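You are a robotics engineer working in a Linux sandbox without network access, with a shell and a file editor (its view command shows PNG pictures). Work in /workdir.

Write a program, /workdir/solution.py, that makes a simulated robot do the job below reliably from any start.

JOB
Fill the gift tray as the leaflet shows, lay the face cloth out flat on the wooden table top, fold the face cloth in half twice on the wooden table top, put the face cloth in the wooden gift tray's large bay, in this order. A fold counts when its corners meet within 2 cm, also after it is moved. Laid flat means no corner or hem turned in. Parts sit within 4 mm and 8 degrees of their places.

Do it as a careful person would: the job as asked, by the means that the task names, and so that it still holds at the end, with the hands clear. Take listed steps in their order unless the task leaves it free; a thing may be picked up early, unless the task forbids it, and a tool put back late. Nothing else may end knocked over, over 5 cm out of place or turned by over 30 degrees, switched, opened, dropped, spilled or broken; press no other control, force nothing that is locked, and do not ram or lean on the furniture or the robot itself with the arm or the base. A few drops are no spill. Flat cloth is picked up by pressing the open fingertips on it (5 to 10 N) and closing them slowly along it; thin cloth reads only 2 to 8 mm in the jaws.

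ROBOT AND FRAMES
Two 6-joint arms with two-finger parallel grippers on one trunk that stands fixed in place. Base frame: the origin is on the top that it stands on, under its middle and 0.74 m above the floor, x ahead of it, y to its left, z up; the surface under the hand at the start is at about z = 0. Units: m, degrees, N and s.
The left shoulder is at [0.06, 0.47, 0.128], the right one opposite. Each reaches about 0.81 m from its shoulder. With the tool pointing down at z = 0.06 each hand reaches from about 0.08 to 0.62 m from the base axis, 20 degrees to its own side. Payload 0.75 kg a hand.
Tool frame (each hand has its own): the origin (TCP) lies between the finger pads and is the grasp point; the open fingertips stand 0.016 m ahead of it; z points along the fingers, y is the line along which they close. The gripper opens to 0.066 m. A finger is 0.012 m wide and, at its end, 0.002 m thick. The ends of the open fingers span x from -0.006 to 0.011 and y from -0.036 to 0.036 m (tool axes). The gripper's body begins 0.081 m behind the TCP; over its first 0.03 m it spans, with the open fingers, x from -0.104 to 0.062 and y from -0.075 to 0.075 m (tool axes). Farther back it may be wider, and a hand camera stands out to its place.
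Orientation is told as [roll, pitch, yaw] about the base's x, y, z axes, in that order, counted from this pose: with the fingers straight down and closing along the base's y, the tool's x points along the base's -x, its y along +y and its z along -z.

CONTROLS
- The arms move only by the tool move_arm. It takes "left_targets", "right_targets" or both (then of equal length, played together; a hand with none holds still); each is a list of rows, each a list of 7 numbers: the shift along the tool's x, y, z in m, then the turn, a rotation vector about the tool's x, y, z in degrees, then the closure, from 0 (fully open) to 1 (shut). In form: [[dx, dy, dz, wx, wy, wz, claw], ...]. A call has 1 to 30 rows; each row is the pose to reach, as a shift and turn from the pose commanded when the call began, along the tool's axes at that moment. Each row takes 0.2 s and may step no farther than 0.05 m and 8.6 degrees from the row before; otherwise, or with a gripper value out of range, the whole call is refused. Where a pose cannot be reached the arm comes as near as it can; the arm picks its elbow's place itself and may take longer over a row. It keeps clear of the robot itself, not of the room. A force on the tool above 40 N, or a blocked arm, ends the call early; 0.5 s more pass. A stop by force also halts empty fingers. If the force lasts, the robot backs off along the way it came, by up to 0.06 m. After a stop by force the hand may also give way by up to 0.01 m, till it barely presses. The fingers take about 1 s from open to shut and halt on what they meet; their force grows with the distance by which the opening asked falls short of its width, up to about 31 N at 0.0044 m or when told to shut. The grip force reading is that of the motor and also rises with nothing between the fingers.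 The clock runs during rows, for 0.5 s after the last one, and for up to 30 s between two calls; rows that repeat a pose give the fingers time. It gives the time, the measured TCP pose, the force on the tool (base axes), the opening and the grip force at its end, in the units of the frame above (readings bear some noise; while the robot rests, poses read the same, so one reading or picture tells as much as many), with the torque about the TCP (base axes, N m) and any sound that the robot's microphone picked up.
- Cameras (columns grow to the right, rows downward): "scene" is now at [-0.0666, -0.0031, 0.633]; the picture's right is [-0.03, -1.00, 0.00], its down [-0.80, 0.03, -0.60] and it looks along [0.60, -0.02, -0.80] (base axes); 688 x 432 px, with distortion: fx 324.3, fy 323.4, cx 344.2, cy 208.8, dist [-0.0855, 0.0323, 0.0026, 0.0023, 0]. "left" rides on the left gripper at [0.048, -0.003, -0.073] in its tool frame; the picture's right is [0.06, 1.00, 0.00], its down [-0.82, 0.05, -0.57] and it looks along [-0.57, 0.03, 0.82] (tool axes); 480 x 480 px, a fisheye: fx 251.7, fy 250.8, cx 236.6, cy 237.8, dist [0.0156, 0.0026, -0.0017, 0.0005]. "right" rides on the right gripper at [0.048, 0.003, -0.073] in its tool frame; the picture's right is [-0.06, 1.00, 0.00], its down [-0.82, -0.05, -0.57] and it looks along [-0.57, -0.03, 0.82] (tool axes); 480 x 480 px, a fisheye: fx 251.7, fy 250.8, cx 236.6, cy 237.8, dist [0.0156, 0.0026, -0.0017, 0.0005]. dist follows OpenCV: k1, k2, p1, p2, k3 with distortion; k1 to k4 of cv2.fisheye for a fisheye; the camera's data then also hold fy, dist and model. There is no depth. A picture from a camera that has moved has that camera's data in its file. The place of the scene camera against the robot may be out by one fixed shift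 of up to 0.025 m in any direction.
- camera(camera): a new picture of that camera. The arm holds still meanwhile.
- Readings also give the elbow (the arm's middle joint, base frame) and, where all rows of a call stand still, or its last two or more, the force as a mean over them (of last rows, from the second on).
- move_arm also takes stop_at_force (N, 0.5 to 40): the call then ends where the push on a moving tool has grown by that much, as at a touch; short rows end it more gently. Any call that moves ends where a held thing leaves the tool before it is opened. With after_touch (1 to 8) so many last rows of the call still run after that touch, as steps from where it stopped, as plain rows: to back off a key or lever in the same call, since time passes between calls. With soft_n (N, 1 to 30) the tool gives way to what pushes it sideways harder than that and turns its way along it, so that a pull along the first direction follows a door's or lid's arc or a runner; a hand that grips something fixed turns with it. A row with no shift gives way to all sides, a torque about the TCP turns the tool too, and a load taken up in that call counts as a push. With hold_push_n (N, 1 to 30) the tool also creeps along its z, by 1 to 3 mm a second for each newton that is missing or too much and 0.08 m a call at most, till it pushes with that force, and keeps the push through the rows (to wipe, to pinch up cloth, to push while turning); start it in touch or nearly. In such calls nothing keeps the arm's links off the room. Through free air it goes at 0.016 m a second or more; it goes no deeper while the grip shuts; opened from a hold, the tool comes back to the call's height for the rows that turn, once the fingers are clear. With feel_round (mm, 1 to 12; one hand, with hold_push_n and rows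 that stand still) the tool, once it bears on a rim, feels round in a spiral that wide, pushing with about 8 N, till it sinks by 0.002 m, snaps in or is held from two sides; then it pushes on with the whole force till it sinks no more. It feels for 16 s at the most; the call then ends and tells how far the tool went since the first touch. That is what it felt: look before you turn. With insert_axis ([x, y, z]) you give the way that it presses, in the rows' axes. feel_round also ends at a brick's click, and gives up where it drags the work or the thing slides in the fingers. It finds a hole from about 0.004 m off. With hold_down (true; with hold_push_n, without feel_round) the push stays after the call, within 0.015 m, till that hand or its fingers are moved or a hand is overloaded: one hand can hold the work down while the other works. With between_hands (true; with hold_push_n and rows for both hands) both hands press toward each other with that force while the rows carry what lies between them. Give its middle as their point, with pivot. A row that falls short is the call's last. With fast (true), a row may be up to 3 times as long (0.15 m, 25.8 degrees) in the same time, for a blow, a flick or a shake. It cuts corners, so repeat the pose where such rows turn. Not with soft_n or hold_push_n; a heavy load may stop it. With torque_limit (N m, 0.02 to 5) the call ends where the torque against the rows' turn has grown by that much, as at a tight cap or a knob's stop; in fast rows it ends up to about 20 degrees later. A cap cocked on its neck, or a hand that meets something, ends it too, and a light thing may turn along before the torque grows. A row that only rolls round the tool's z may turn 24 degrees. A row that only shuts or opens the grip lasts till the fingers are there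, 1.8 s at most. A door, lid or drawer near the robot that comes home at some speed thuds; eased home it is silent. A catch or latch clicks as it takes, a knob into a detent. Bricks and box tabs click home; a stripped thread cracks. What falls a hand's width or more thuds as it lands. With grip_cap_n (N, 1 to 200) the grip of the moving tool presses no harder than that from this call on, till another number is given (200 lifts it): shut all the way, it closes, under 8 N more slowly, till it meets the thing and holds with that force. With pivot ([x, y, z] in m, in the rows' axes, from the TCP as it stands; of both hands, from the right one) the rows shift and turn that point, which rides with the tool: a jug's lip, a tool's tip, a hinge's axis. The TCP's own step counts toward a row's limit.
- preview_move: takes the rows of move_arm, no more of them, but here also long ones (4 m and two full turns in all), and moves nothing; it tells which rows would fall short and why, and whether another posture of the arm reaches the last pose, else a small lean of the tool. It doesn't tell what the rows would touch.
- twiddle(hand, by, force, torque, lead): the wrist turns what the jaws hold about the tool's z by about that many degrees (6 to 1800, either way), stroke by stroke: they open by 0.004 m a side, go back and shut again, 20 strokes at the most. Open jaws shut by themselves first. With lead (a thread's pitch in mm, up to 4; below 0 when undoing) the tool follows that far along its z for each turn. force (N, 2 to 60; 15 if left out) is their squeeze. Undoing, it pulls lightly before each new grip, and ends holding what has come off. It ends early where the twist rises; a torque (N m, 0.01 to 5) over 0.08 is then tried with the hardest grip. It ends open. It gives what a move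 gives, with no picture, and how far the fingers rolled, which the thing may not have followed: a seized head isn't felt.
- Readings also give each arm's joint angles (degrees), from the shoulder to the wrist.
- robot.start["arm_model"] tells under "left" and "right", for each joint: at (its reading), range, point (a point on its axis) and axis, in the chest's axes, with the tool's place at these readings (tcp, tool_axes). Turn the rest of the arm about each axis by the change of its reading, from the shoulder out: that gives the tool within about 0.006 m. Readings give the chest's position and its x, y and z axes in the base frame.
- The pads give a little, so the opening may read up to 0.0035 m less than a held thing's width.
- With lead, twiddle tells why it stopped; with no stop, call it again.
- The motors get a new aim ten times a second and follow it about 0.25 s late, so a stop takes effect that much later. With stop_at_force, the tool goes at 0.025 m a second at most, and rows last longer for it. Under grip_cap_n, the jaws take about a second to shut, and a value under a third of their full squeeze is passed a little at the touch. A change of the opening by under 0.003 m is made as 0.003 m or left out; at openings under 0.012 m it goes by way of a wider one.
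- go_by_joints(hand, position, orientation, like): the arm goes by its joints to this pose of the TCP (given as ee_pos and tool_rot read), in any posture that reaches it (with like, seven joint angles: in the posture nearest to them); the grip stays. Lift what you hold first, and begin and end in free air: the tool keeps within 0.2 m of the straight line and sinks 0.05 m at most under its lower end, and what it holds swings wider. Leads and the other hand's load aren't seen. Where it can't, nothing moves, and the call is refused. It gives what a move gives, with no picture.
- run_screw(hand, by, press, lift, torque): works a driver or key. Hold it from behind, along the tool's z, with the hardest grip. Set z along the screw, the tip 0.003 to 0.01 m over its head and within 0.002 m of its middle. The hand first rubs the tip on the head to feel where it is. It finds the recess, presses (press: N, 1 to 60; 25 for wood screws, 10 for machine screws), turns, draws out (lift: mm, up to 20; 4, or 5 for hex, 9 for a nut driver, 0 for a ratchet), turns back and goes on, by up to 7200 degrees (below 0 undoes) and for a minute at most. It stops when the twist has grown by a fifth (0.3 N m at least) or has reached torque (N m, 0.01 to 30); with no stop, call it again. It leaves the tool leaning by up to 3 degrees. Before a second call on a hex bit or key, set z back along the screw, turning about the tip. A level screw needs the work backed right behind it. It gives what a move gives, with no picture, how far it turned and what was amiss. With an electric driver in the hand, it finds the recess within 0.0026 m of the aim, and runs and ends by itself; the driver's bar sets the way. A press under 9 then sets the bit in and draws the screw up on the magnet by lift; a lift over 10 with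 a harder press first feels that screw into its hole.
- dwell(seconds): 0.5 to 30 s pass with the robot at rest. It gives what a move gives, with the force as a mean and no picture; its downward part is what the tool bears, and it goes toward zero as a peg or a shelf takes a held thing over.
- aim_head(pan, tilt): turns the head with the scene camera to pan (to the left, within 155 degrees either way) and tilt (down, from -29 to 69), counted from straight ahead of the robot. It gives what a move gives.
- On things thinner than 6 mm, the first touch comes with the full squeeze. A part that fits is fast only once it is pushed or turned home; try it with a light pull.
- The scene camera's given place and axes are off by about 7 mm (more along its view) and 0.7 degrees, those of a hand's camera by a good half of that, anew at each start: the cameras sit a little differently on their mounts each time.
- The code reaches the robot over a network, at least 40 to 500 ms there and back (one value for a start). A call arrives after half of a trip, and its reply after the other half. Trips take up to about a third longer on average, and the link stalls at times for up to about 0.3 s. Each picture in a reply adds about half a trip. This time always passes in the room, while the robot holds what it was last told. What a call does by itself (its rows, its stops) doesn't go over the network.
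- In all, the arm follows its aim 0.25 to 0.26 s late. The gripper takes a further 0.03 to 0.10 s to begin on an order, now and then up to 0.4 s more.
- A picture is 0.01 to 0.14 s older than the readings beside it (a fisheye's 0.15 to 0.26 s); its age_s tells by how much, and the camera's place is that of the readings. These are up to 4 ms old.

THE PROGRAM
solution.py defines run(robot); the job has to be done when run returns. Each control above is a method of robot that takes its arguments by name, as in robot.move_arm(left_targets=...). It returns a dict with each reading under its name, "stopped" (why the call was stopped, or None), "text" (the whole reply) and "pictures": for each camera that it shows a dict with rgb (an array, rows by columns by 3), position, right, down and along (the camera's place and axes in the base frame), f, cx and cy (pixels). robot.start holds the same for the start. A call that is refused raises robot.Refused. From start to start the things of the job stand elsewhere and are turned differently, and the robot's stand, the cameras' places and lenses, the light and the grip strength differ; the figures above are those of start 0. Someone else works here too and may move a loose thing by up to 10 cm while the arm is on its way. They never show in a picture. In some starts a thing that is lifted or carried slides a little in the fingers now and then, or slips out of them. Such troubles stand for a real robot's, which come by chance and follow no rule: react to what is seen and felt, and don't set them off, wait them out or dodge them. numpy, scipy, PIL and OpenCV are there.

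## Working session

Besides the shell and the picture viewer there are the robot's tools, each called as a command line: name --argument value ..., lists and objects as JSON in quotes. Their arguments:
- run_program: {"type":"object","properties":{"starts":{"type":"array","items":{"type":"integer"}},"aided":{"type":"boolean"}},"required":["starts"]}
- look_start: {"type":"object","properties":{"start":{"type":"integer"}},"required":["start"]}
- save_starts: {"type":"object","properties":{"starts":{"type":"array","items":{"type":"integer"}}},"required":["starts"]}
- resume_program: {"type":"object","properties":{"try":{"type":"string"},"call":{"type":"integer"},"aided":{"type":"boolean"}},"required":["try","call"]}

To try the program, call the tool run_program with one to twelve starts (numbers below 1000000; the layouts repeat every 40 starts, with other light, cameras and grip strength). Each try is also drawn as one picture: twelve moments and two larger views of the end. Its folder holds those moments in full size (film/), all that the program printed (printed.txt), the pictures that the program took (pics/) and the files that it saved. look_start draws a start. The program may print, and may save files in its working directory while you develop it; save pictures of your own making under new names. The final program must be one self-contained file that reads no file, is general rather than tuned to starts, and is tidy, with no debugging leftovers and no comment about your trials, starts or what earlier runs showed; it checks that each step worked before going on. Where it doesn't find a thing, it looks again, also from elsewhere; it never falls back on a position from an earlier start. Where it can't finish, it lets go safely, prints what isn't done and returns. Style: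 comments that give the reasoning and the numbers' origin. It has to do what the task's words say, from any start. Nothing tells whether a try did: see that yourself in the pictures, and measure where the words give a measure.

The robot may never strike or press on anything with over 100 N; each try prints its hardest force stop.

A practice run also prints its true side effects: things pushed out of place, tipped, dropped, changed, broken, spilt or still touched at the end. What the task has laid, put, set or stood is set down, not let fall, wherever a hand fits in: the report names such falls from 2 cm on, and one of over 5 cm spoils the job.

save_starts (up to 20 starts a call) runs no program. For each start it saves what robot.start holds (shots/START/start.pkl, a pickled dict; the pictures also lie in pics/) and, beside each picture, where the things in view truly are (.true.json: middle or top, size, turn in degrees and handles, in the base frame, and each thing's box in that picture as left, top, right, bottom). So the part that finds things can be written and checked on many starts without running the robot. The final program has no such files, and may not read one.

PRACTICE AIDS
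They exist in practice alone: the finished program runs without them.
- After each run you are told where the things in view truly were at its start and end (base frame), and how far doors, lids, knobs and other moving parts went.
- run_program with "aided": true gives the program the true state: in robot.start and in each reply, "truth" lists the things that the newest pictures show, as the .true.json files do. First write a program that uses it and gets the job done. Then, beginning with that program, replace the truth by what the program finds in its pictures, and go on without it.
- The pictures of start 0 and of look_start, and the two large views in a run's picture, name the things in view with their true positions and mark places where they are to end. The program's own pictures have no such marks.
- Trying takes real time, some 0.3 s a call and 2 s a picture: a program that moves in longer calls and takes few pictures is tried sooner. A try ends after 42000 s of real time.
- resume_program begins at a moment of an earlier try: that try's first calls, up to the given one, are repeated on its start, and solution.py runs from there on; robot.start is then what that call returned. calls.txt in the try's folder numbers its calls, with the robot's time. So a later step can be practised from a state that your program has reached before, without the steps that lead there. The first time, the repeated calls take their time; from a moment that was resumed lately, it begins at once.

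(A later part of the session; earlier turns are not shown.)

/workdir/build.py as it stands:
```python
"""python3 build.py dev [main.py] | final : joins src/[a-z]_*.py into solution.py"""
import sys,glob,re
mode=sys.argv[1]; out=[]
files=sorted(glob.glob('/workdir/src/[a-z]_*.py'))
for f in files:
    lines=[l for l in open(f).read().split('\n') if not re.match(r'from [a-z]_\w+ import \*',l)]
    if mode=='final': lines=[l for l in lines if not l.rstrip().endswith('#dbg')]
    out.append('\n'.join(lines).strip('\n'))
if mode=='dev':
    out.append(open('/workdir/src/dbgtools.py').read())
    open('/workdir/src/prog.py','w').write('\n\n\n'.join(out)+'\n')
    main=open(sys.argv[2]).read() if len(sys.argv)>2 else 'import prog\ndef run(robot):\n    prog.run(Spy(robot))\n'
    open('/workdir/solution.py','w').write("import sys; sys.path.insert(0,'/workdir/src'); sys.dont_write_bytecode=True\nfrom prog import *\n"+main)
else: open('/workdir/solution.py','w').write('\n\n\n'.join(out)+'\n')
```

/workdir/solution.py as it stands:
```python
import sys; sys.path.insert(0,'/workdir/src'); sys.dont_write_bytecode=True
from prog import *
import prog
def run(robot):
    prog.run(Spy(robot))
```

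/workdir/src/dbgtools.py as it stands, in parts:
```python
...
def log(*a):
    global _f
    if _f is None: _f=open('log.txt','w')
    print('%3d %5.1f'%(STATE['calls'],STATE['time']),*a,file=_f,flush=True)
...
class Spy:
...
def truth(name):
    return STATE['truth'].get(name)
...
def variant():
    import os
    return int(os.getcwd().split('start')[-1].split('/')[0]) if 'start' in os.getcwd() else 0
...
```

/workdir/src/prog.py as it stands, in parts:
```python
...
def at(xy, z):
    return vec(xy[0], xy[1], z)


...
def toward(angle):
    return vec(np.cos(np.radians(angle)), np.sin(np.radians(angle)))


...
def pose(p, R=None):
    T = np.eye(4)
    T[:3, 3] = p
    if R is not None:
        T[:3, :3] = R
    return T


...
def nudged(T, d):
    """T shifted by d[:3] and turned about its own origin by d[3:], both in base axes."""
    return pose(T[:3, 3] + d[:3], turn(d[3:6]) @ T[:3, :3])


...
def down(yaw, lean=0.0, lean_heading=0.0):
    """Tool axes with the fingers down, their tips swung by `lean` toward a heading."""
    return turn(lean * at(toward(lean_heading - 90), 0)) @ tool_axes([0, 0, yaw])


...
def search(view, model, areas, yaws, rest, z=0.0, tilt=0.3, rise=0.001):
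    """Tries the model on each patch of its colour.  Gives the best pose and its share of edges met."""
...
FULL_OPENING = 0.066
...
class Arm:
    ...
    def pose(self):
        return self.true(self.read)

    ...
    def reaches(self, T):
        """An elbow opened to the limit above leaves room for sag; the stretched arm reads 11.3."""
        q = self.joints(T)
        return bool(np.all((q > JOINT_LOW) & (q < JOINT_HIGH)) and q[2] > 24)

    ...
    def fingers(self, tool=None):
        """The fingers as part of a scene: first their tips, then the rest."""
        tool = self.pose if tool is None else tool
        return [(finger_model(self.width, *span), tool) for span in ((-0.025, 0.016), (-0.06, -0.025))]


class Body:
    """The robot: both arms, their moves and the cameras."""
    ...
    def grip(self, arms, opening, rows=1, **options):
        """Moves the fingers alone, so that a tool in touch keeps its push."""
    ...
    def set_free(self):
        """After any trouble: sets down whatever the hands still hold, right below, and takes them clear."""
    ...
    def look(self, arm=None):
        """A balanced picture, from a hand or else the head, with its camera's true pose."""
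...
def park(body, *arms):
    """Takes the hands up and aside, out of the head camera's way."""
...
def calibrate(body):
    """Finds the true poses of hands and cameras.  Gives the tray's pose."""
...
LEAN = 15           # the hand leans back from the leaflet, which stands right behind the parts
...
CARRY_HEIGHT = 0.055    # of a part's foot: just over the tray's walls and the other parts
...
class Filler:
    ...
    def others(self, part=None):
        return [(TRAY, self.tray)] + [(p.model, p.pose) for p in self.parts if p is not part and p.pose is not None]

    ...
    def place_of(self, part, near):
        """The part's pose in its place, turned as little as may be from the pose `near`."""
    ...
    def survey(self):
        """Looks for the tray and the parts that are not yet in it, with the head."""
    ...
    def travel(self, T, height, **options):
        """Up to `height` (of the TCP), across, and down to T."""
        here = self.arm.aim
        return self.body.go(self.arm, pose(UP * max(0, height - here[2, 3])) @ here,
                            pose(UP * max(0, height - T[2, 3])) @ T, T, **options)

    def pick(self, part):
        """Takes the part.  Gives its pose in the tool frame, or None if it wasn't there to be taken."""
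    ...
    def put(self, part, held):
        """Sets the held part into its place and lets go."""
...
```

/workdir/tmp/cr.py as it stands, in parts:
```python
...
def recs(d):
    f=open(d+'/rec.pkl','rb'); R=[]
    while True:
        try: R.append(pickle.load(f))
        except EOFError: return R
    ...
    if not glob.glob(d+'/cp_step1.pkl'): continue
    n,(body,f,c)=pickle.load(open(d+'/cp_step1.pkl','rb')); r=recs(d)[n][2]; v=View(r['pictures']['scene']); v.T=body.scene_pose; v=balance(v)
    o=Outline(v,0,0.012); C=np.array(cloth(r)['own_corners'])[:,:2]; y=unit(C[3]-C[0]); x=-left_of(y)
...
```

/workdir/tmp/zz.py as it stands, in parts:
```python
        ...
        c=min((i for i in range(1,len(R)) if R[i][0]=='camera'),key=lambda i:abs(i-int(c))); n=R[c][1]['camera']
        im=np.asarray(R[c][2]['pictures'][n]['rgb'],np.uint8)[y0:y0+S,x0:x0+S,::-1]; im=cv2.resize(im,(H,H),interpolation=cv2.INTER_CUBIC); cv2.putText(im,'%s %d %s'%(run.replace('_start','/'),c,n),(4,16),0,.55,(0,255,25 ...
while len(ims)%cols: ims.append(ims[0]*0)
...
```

View /workdir/tmp/m.png

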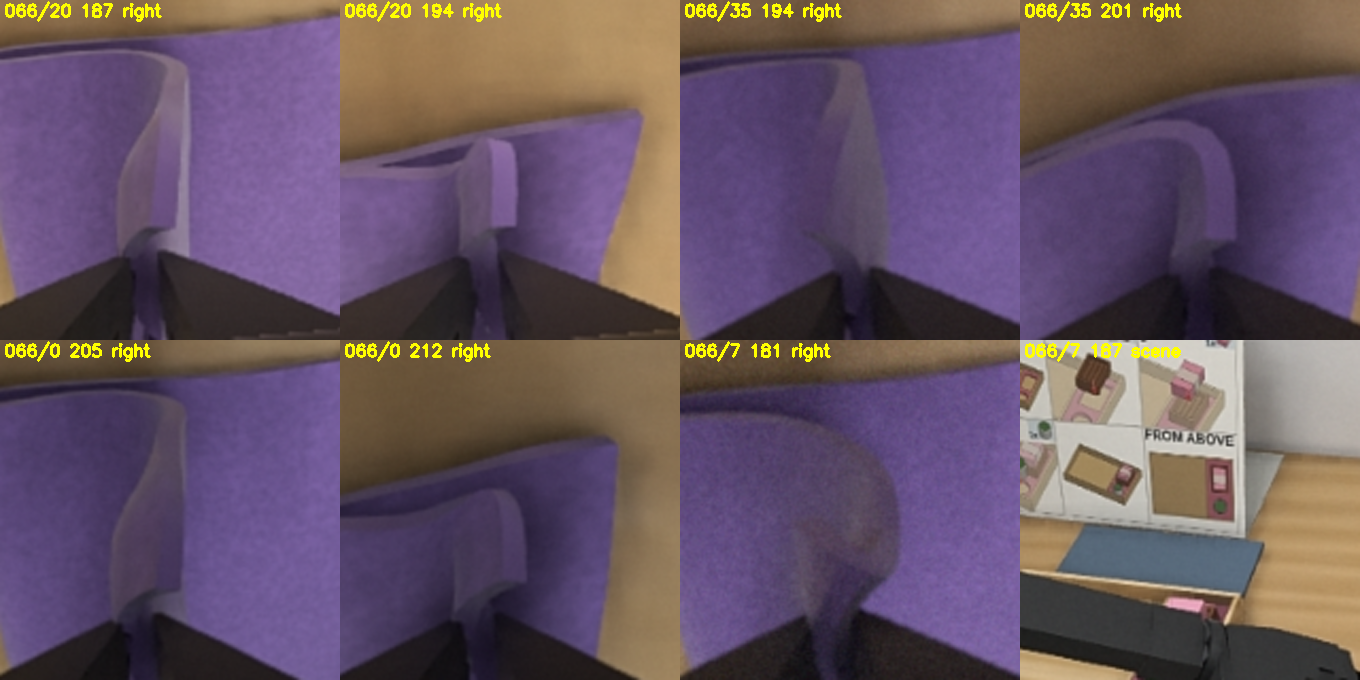

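```bash
cd /workdir && cat > tmp/f1.py <<'E'
import sys,re,glob,numpy as np,ast
def rel(l):
    m=re.search(r'REL (\w+) (\[\[.*?\]\]) \[(.*?)\]',l); c3=np.array([float(x) for x in m[3].split()]); return np.vstack([np.array(ast.literal_eval(m[2]))+c3,c3])
rows={0:[],1:[]}
for run in sys.argv[1:]:
  for d in sorted(glob.glob('/workdir/runs/%s*/log.txt'%run)):
    L=open(d).read().split('\n'); I=[i for i,l in enumerate(L) if 'fold1 held' in l][:2]
    if not I: continue
    C=rel([l for l in L[I[0]:] if 'REL step1' in l][0]); y=(C[3]-C[0])[:2]; y/=np.linalg.norm(y); M=np.array([[y[1],-y[0]],y])
    la=[l for l in L[I[0]:] if 'REL laid1' in l]; D=rel(la[0]) if la else C*np.nan
    for k,(b,t,s) in enumerate(((3,2,'left'),(0,1,'right'))):
        h=[float(x) for x in re.search(r'held \[(.*?)\]',L[I[k]])[1].split()]; w=float([l for l in L[:I[0]] if 'pinched '+s in l][-1].split(' w ')[1].split()[0])*1000
        e=M@(C[t]-C[b])[:2]; rows[k].append((h[1],'%s h%.0f/%.0f w%.0f z%.0f e%.0f,%.0f'%(d.split('/')[-2].replace('_start','/')[1:],h[1],abs(h[0]),w,D[t,2],*e)))
for k in rows: print(' | '.join(r for _,r in sorted(rows[k]))); print()
E
python3 tmp/f1.py 038 064 065 066
```

```text
64/1 h27/26 w5 z17 e-6,9 | 38/1 h29/25 w5 z13 e2,7 | 65/19 h30/24 w5 z12 e-0,9 | 66/0 h30/28 w5 z14 e-6,2 | 38/20 h31/24 w5 z14 e4,8 | 38/36 h31/25 w5 z14 e4,9 | 65/14 h31/26 w5 z14 e6,10 | 66/2 h31/26 w5 z11 e-4,6 | 64/17 h31/24 w5 z13 e0,8 | 65/26 h31/25 w5 z14 e0,6 | 64/35 h31/24 w5 z11 e4,11 | 65/15 h31/25 w5 z14 e2,4 | 38/4 h31/25 w5 z13 e6,2 | 66/20 h31/26 w5 z12 e-9,4 | 38/3 h32/25 w5 z13 e3,12 | 65/16 h32/25 w5 z13 e5,5 | 66/11 h32/27 w5 z13 e-7,4 | 64/8 h32/23 w6 z15 e3,5 | 66/12 h32/25 w5 z12 e-1,10 | 66/23 h32/26 w6 z13 e-6,7 | 38/33 h32/24 w6 z15 e3,12 | 38/7 h32/24 w5 z14 e1,3 | 65/10 h32/26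 w5 z14 e3,7 | 65/28 h32/24 w5 z12 e2,10 | 38/12 h32/26 w5 z14 e3,8 | 64/31 h32/25 w5 z12 e1,11 | 65/11 h32/23 w6 z14 e6,8 | 66/35 h32/26 w4 z12 e-3,5 | 38/2 h33/25 w6 z13 e1,10 | 64/5 h33/23 w5 z14 e4,6 | 38/25 h33/25 w5 z13 e2,4 | 66/14 h33/26 w5 z13 e-1,7 | 65/13 h33/25 w5 z15 e3,8 | 65/6 h33/24 w5 z14 e5,4 | 66/7 h33/26 w5 z12 e-2,6 | 64/22 h34/24 w5 z14 e7,8 | 65/9 h34/22 w5 z17 e7,6 | 66/3 h35/24 w7 z13 e3,9 | 65/18 h35/22 w6 z15 e8,8

38/2 h29/25 w5 z11 e-13,18 | 65/19 h30/25 w5 z14 e-8,14 | 64/8 h30/25 w6 z24 e-10,17 | 64/5 h30/26 w5 z25 e9,9 | 38/12 h30/24 w5 z14 e0,16 | 66/14 h30/25 w5 z13 e-2,12 | 38/25 h30/22 w5 z24 e-8,12 | 66/20 h30/25 w5 z22 e12,-1 | 64/35 h31/24 w11 z25 e-0,14 | 66/7 h31/26 w5 z13 e-1,12 | 66/3 h31/25 w6 z25 e8,9 | 64/31 h31/24 w9 z14 e-2,13 | 66/0 h31/26 w6 z22 e8,6 | 38/1 h31/24 w5 z24 e12,9 | 65/11 h31/24 w5 z14 e0,12 | 65/15 h31/23 w11 z22 e1,10 | 38/20 h31/25 w5 z14 e-3,14 | 38/4 h31/25 w5 z18 e4,8 | 38/36 h31/24 w6 z14 e-2,16 | 64/17 h32/23 w5 z11 e-13,15 | 65/10 h32/25 w10 z15 e-1,12 | 38/7 h32/25 w4 z19 e-8,10 | 65/13 h32/24 w5 z13 e0,11 | 64/1 h32/25 w5 z14 e-2,12 | 66/11 h32/24 w5 z20 e-2,10 | 64/22 h33/24 w5 z16 e-3,15 | 65/18 h33/24 w6 z14 e-2,11 | 66/2 h33/25 w6 z14 e2,12 | 65/9 h33/24 w12 z29 e3,11 | 66/12 h33/24 w5 z13 e-1,13 | 65/26 h33/23 w6 z15 e-12,13 | 66/23 h33/23 w5 z10 e-6,12 | 38/33 h33/22 w5 z10 e5,15 | 65/6 h33/25 w6 z25 e8,0 | 38/3 h34/22 w3 z35 e2,12 | 65/16 h34/22 w12 z29 e3,10 | 65/14 h34/22 w5 z14 e-3,13 | 66/35 h34/23 w8 z23 e14,5 | 65/28 h35/22 w5 z10 e-9,16
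```

```bash
cd /workdir; sed -n '/CHECKPOINT step1/,/TROUBLE/p' runs/066_start35/log.txt | cut -c1-170; ls runs/066_start35/k2[12]*
```

```text
208 259.6 CHECKPOINT step1
209 262.7    r 11 aim [245.4 -181.0 86.0] err [-2.3 -1.2 -0.5](-0.1 0.2 -0.7) w 0.0489 
211 263.8   see right area 0.0155 c0[1.0 0.2] c1[139.8 10.5] | true [[170, -207, 3], [184, -202, 18], [165, 96, 17], [168, 91, 3]] 0.52
211 263.8   end [243.7 -195.0]
212 265.1    r 2 aim [246.5 -173.0 42.0] err [-1.4 -0.9 0.9](-0.8 0.2 0.3) w 0.0489 
213 265.9    r 1 aim [246.5 -173.0 42.0] err [-1.4 1.0 -1.3](0.3 0.1 0.0) w 0.0489 
214 266.7    r 1 aim [246.5 -173.0 42.0] err [0.2 0.7 -1.0](0.3 -0.2 0.1) w 0.0489 
215 268.4    r 3 aim [246.5 -173.0 26.0] err [1.6 -0.2 -2.4](-0.1 0.1 -0.4) w 0.0474 
216 270.1 landed right [2.2 0.9 6.5] [-0.4, -1.4, 10.8]
217 273.3 pinched right w 0.0087 [244.9 -167.8 6.4] 16.0
218 274.1    r rejoin aim [247.8 -168.1 34.4] err [0.4 -0.4 -4.8](-0.4 0.4 0.0) w 0.0081 
219 276.2    r 7 aim [245.6 -62.3 106.0] err [1.2 -2.6 -7.6](-0.5 -0.2 -0.1) w 0.0081 
221 277.3   see right area 0.0174 c3[144.8 35.0] | true [[183, -99, 83], [195, -97, 91], [165, 76, 17], [167, 71, 3]] 0.31
221 277.3 TROUBLE the face cloth's edge is hidden
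229 290.9 CHECKPOINT step1
230 290.9   see over area 0.0269 c1[154.8 -28.7] c3[146.0 17.3] c2[3.2 0.2] c1[-3.9 -31.4] | true [[166, -64, 36], [180, -67, 47], [165, 76, 17], [167, 71, 3]] 0.31
230 290.9 flatten 4 0 0.0269 []
231 290.9   see over area 0.0269 c1[155.0 -29.2] c3[145.7 16.8] c2[3.3 -0.0] c1[-4.3 -31.0] | true [[166, -64, 36], [180, -67, 47], [165, 76, 17], [167, 71, 3]] 0.31
231 290.9 flatten 4 0 0.0269 []
232 290.9   see over area 0.0269 c1[154.8 -29.1] c3[146.3 17.0] c2[3.3 -0.1] c1[-3.9 -31.0] | true [[166, -64, 36], [180, -67, 47], [165, 76, 17], [167, 71, 3]] 0.31
232 290.9 flatten 4 0 0.0269 []
233 290.9   see over area 0.0269 c1[155.1 -29.2] c3[145.9 17.0] c2[3.4 0.1] c1[-4.3 -31.2] | true [[166, -64, 36], [180, -67, 47], [165, 76, 17], [167, 71, 3]] 0.31
233 290.9 flatten 4 0 0.0269 []
234 290.9   see over area 0.0269 c1[155.2 -28.7] c3[145.8 17.4] c2[3.4 0.2] c1[-4.2 -31.3] | true [[166, -64, 36], [180, -67, 47], [165, 76, 17], [167, 71, 3]] 0.31
234 290.9 flatten 4 0 0.0269 []
235 290.9   see over area 0.0269 c1[155.0 -28.9] c3[145.7 17.0] c2[3.4 0.1] c1[-4.0 -31.5] | true [[166, -64, 36], [180, -67, 47], [165, 76, 17], [167, 71, 3]] 0.31
235 290.9 flatten 4 0 0.0269 []
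236 290.9   see over area 0.0269 c1[155.5 -28.9] c3[146.0 17.4] c2[3.2 0.3] c1[-4.0 -31.4] | true [[166, -64, 36], [180, -67, 47], [165, 76, 17], [167, 71, 3]] 0.31
236 290.9 flatten 4 0 0.0269 []
237 290.9   see over area 0.0269 c1[154.8 -28.6] c3[145.6 17.2] c2[3.2 0.4] c1[-4.1 -31.3] | true [[166, -64, 36], [180, -67, 47], [165, 76, 17], [167, 71, 3]] 0.31
237 290.9 flatten 4 0 0.0269 []
238 290.9   see over area 0.0269 c1[155.7 -28.8] c3[145.4 17.2] c2[3.5 0.4] c1[-4.0 -31.2] | true [[166, -64, 36], [180, -67, 47], [165, 76, 17], [167, 71, 3]] 0.31
238 290.9 flatten 4 0 0.0269 []
239 290.9   see over area 0.0269 c1[154.9 -28.6] c3[146.3 17.5] c2[3.4 0.4] c1[-4.4 -31.3] | true [[166, -64, 36], [180, -67, 47], [165, 76, 17], [167, 71, 3]] 0.31
239 290.9 flatten 4 0 0.0269 []
240 290.9   see over area 0.0269 c1[155.1 -28.5] c3[145.8 17.2] c2[3.5 0.3] c1[-4.0 -31.5] | true [[166, -64, 36], [180, -67, 47], [165, 76, 17], [167, 71, 3]] 0.31
240 290.9 flatten 4 0 0.0269 []
241 290.9   see over area 0.0269 c1[155.4 -28.8] c3[145.5 17.4] c2[3.4 0.3] c1[-4.0 -31.5] | true [[166, -64, 36], [180, -67, 47], [165, 76, 17], [167, 71, 3]] 0.31
241 290.9 flatten 4 0 0.0269 []
242 290.9   see over area 0.0269 c1[155.1 -28.6] c3[145.8 17.4] c2[3.5 0.4] c1[-4.1 -31.1] | true [[166, -64, 36], [180, -67, 47], [165, 76, 17], [167, 71, 3]] 0.31
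242 290.9 flatten 4 0 0.0269 []
243 290.9   see over area 0.0269 c1[154.8 -28.5] c3[146.1 17.5] c2[3.1 0.1] c1[-4.1 -31.5] | true [[166, -64, 36], [180, -67, 47], [165, 76, 17], [167, 71, 3]] 0.31
243 290.9 flatten 4 0 0.0269 []
244 290.9   see over area 0.0269 c1[155.0 -28.8] c3[145.5 17.2] c2[3.4 0.3] c1[-4.1 -31.4] | true [[166, -64, 36], [180, -67, 47], [165, 76, 17], [167, 71, 3]] 0.31
244 290.9 flatten 4 0 0.0269 []
245 290.9   see over area 0.0269 c1[155.5 -28.8] c3[145.7 17.5] c2[3.5 0.1] c1[-4.0 -31.3] | true [[166, -64, 36], [180, -67, 47], [165, 76, 17], [167, 71, 3]] 0.31
245 290.9 flatten 4 0 0.0269 []
246 290.9   see over area 0.0269 c1[155.1 -28.8] c3[146.4 17.5] c2[3.4 0.4] c1[-4.2 -31.4] | true [[166, -64, 36], [180, -67, 47], [165, 76, 17], [167, 71, 3]] 0.31
246 290.9 flatten 4 0 0.0269 []
247 290.9   see over area 0.0269 c1[155.1 -29.3] c3[145.5 16.9] c2[3.3 0.1] c1[-4.2 -31.2] | true [[166, -64, 36], [180, -67, 47], [165, 76, 17], [167, 71, 3]] 0.31
247 290.9 flatten 4 0 0.0269 []
247 290.9 GAVE UP the face cloth is not laid out flat
248 290.9 REL end [[-1, -135, 33], [13, -138, 44], [-2, 5, 14]] [167.0 71.0 3.0] max 144 top 0.052 0.31
248 290.9 PARTS  dish [-0.6 2.3 22] y0 t0 soap [-0.6 3.3 45] y1 t0 tin [-0.8 1.5 23] y78 t0
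runs/066_start35/k211_right.jpg
runs/066_start35/k221_right.jpg
runs/066_start35/k229_over.jpg
```

```bash
cd /workdir && grep -n "left the" runs/066_*/log.txt | cut -c1-260; grep -B12 -A14 "left the" runs/066_start24/log.txt | cut -c1-150
```

```text
runs/066_start0/log.txt:37: 50  69.5    l 13 aim [442.7 482.8 92.7] err [96.4 127.8 -1.7](0.4 0.6 -0.2) w 0.0282 stopped in row 6 (left hand): the held thing left the tool; the commanded pose is now the measured one
runs/066_start11/log.txt:41: 54  72.7    l 14 aim [404.1 413.9 92.0] err [60.0 91.4 -0.1](-0.2 0.1 -0.7) w 0.0144 stopped in row 9 (left hand): the held thing left the tool; the commanded pose is now the measured one
runs/066_start14/log.txt:40: 53  74.0    l 14 aim [461.2 507.2 94.0] err [111.3 166.7 -1.8](0.5 0.8 0.2) w 0.0245 stopped in row 5 (left hand): the held thing left the tool; the commanded pose is now the measured one
runs/066_start21/log.txt:117:125 176.9    l 13 aim [429.4 274.4 102.4] err [175.1 1.9 -0.6](0.0 -0.2 -14.8) w 0.0125 stopped in row 6 (left hand): the held thing left the tool; the commanded pose is now the measured one
runs/066_start24/log.txt:40: 53  72.1    l 12 aim [380.6 386.1 92.9] err [39.4 45.5 0.2](0.0 -0.1 -0.4) w 0.0214 stopped in row 9 (left hand): the held thing left the tool; the commanded pose is now the measured one
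runs/066_start3/log.txt:153:159 192.0    l 14 aim [449.8 353.8 100.6] err [189.2 14.2 -1.6](0.4 0.0 -10.0) w 0.0180 stopped in row 5 (left hand): the held thing left the tool; the commanded pose is now the measured one
 38  53.1 find tin 0.72 [490.2 375.7 3.6]
 39  56.5    l 8 aim [486.7 537.2 101.5] err [2.2 -3.1 -3.6](-0.2 0.2 -0.0) w 0.0659 
 41  57.6    see soap dish 0.27 54 [-8.5 0.6 7.2](-3.1 -0.1 -1.9) tilt 4.6
 41  57.6 find soap dish 0.68 [478.3 502.3 8.9]
 42  59.5    l 3 aim [476.9 502.2 110.1] err [3.2 -2.7 -7.8](0.2 0.5 -0.0) w 0.0659 
 44  60.6    see soap dish 0.75 179 [-0.7 0.1 0.6](-0.3 0.3 -0.1) tilt 0.2
 45  61.8    l 2 aim [476.5 502.5 69.7] err [3.7 1.1 5.5](0.2 -0.9 0.1) w 0.0659 
 46  62.6    l 1 aim [476.5 502.5 69.7] err [-0.9 -0.5 0.2](-0.2 -0.1 -0.1) w 0.0659 
 47  63.4    l 1 aim [476.5 502.5 69.7] err [-2.4 0.4 -1.7](0.2 0.4 0.1) w 0.0659 
 48  64.2    l 1 aim [476.5 502.5 69.7] err [-0.9 -0.3 -0.2](-0.1 0.2 0.0) w 0.0659 
 50  65.3    see soap dish 0.71 182 [0.2 0.1 -0.5](0.3 -0.2 -0.0) tilt 0.1
 51  67.4    l 5 aim [476.5 502.4 45.2] err [0.7 1.7 1.8](0.2 -0.1 0.2) w 0.0659 
 53  72.1    l 12 aim [380.6 386.1 92.9] err [39.4 45.5 0.2](0.0 -0.1 -0.4) w 0.0214 stopped in row 9 (left hand): the held thing left the tool; the c
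 53  72.1 RESULT soap dish None
 54  74.5    l 9 aim [310.0 600.0 240.0] err [-2.1 2.1 2.0](-0.1 -0.8 0.2) w 0.0000 
 55  75.3    l rejoin aim [310.0 600.0 240.0] err [0.2 -1.0 -0.4](0.3 0.4 -0.5) w 0.0000 
 56  75.3    seek tray 0.71 [-0.2 0.1 -0.0](0.0 0.0 0.0)
 56  75.3 find soap dish 0.52 [895.1 722.5 5.2]
 56  75.3 find soap 0.83 [488.1 447.2 1.6]
 56  75.3 find tin 0.74 [489.9 374.2 3.8]
 56  75.3 TROUBLE the soap dish is out of reach
 58  78.0    seek tray 0.71 [0.0 -0.0 -0.0](-0.0 -0.0 0.0)
 58  78.0 find soap dish 0.48 [401.8 453.2 1.8]
 58  78.0 find soap 0.91 [486.3 445.8 3.4]
 58  78.0 find tin 0.72 [487.3 378.7 5.1]
 59  81.6    l 8 aim [397.7 455.9 102.7] err [-0.6 -5.9 -3.1](0.4 0.6 -0.7) w 0.0659 
 61  82.7    see soap dish 0.35 72 [-16.8 21.8 18.1](53.0 0.5 -7.0) tilt 48.3
```

```bash
cd /workdir; cat > tmp/full.py <<'E'
import sys; sys.path.insert(0,'/workdir/tmp')
from cr import *
# full.py cols H run:call,call : pictures (head: cropped round the tray)
cols,H=int(sys.argv[1]),int(sys.argv[2]); ims=[]
for spec in sys.argv[3:]:
    run,calls=spec.split(':'); R=recs('/workdir/runs/'+run)
    for c in calls.split(','):
        c=min((i for i in range(1,len(R)) if R[i][0]=='camera'),key=lambda i:abs(i-int(c))); n=R[c][1]['camera']
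        im=np.asarray(R[c][2]['pictures'][n]['rgb'],np.uint8)[:,:,::-1]
        if n=='scene': im=im[60:300,100:340]
        im=cv2.resize(im,(H,H),interpolation=cv2.INTER_CUBIC); cv2.putText(im,'%s %d %s'%(run.replace('_start','/'),c,n),(4,16),0,.55,(0,255,255),2); ims.append(im)
while len(ims)%cols: ims.append(ims[0]*0)
cv2.imwrite('/workdir/tmp/m.png',np.vstack([np.hstack(ims[i:i+cols]) for i in range(0,len(ims),cols)]))
E
python3 tmp/full.py 3 480 066_start21:128,121,80 066_start24:56,61 066_start35:221
```

```text
(no output)
```

View /workdir/tmp/m.png

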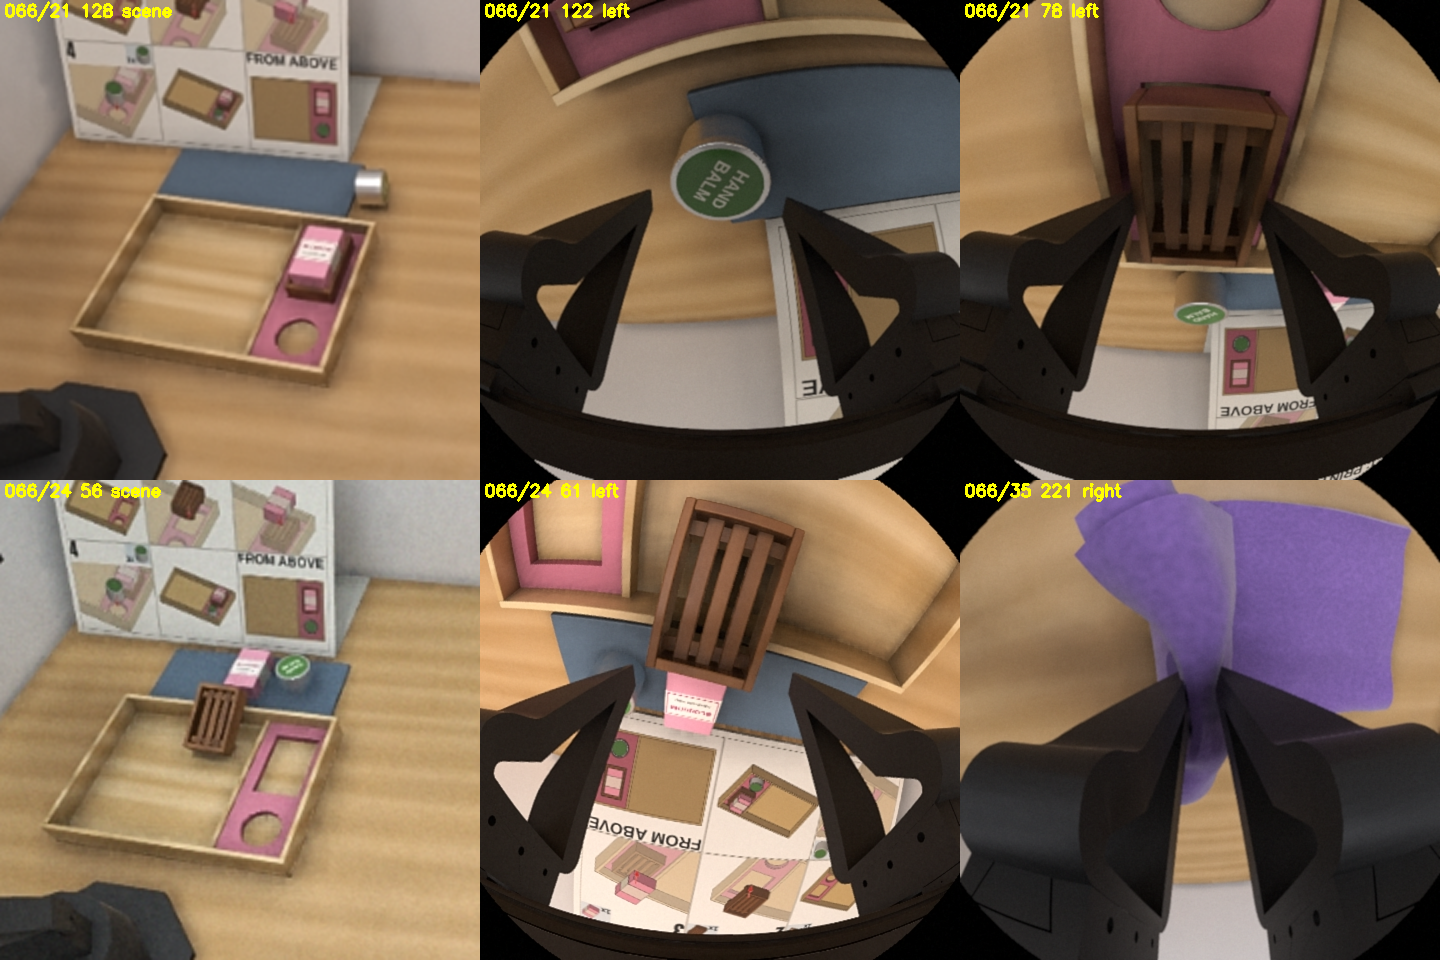

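```bash
cd /workdir && cat > tmp/main_drop.py <<'E'
NAMES=('slatted soap dish','blossom bath soap','hand balm tin')
def run(robot):
    body=Body(Spy(robot)); tray=calibrate(body); f=Filler(body,tray); v=variant(); rng=np.random.default_rng(v); arm=body.left
    f.survey(); cases=[]; forced=v>=30
    for i,(part,name) in enumerate(zip(f.parts,NAMES)):
      try:
        if part.pose is None: continue
        origin=part.pose.copy()
        for k in range(6):
            if part.pose is None: log('LOST'); break
            held=f.pick(part)
            if held is None: log('PICK FAILED'); f.survey(); continue
            if (i<v%3 and not forced) or k==5: f.put(part,held); break
            goal=f.place_of(part,pose(np.zeros(3),down(0,LEAN))@held); u=rng.uniform(0.1,0.9)
            P=goal.copy(); P[:3,3]=at(origin[:2,3]+u*(goal-origin)[:2,3],CARRY_HEIGHT+0.01*(i>0))
            T=P@np.linalg.inv(held)
            if forced: T=nudged(T,np.r_[0,0,0.03+0.02*rng.random(),rng.choice([-50,50]),0,0])
            if not arm.reaches(T): T=P@np.linalg.inv(held)
            f.travel(T,T[2,3],step=0.025); body.grip([arm],FULL_OPENING); part.pose=None; f.survey()
            t=truth(name); log('DROP',part.name,'forced' if forced else '%.1f'%u,t['centre'],t['yaw'],t['tilt'],'found',part.pose is not None)
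            if t['tilt']>15:
                views=[body.look()]; s=np.array(t['centre'][:2])+rng.normal(0,0.008,2)
                for yaw in (-120,0,120):
                    xy=s-0.06*toward(yaw); xy[0]=min(xy[0],0.5); T=pose(at(xy,0.115),down(yaw))
                    if arm.reaches(T): f.travel(T,0.115); views.append(body.look(arm))
                cases.append(dict(i=i,views=views,truth=dict(t),others=f.others(part),fingers=arm.fingers(np.eye(4)),drop=P[:2,3])); pickle.dump(cases,open('cases.pkl','wb'))
                if t['tilt']>22 or part.pose is None: park(body,arm); break
      except (Trouble,robot.Refused) as e: log('TROUBLE',e); body.set_free()
E
python3 build.py dev tmp/main_drop.py
```

```text
(no output)
```

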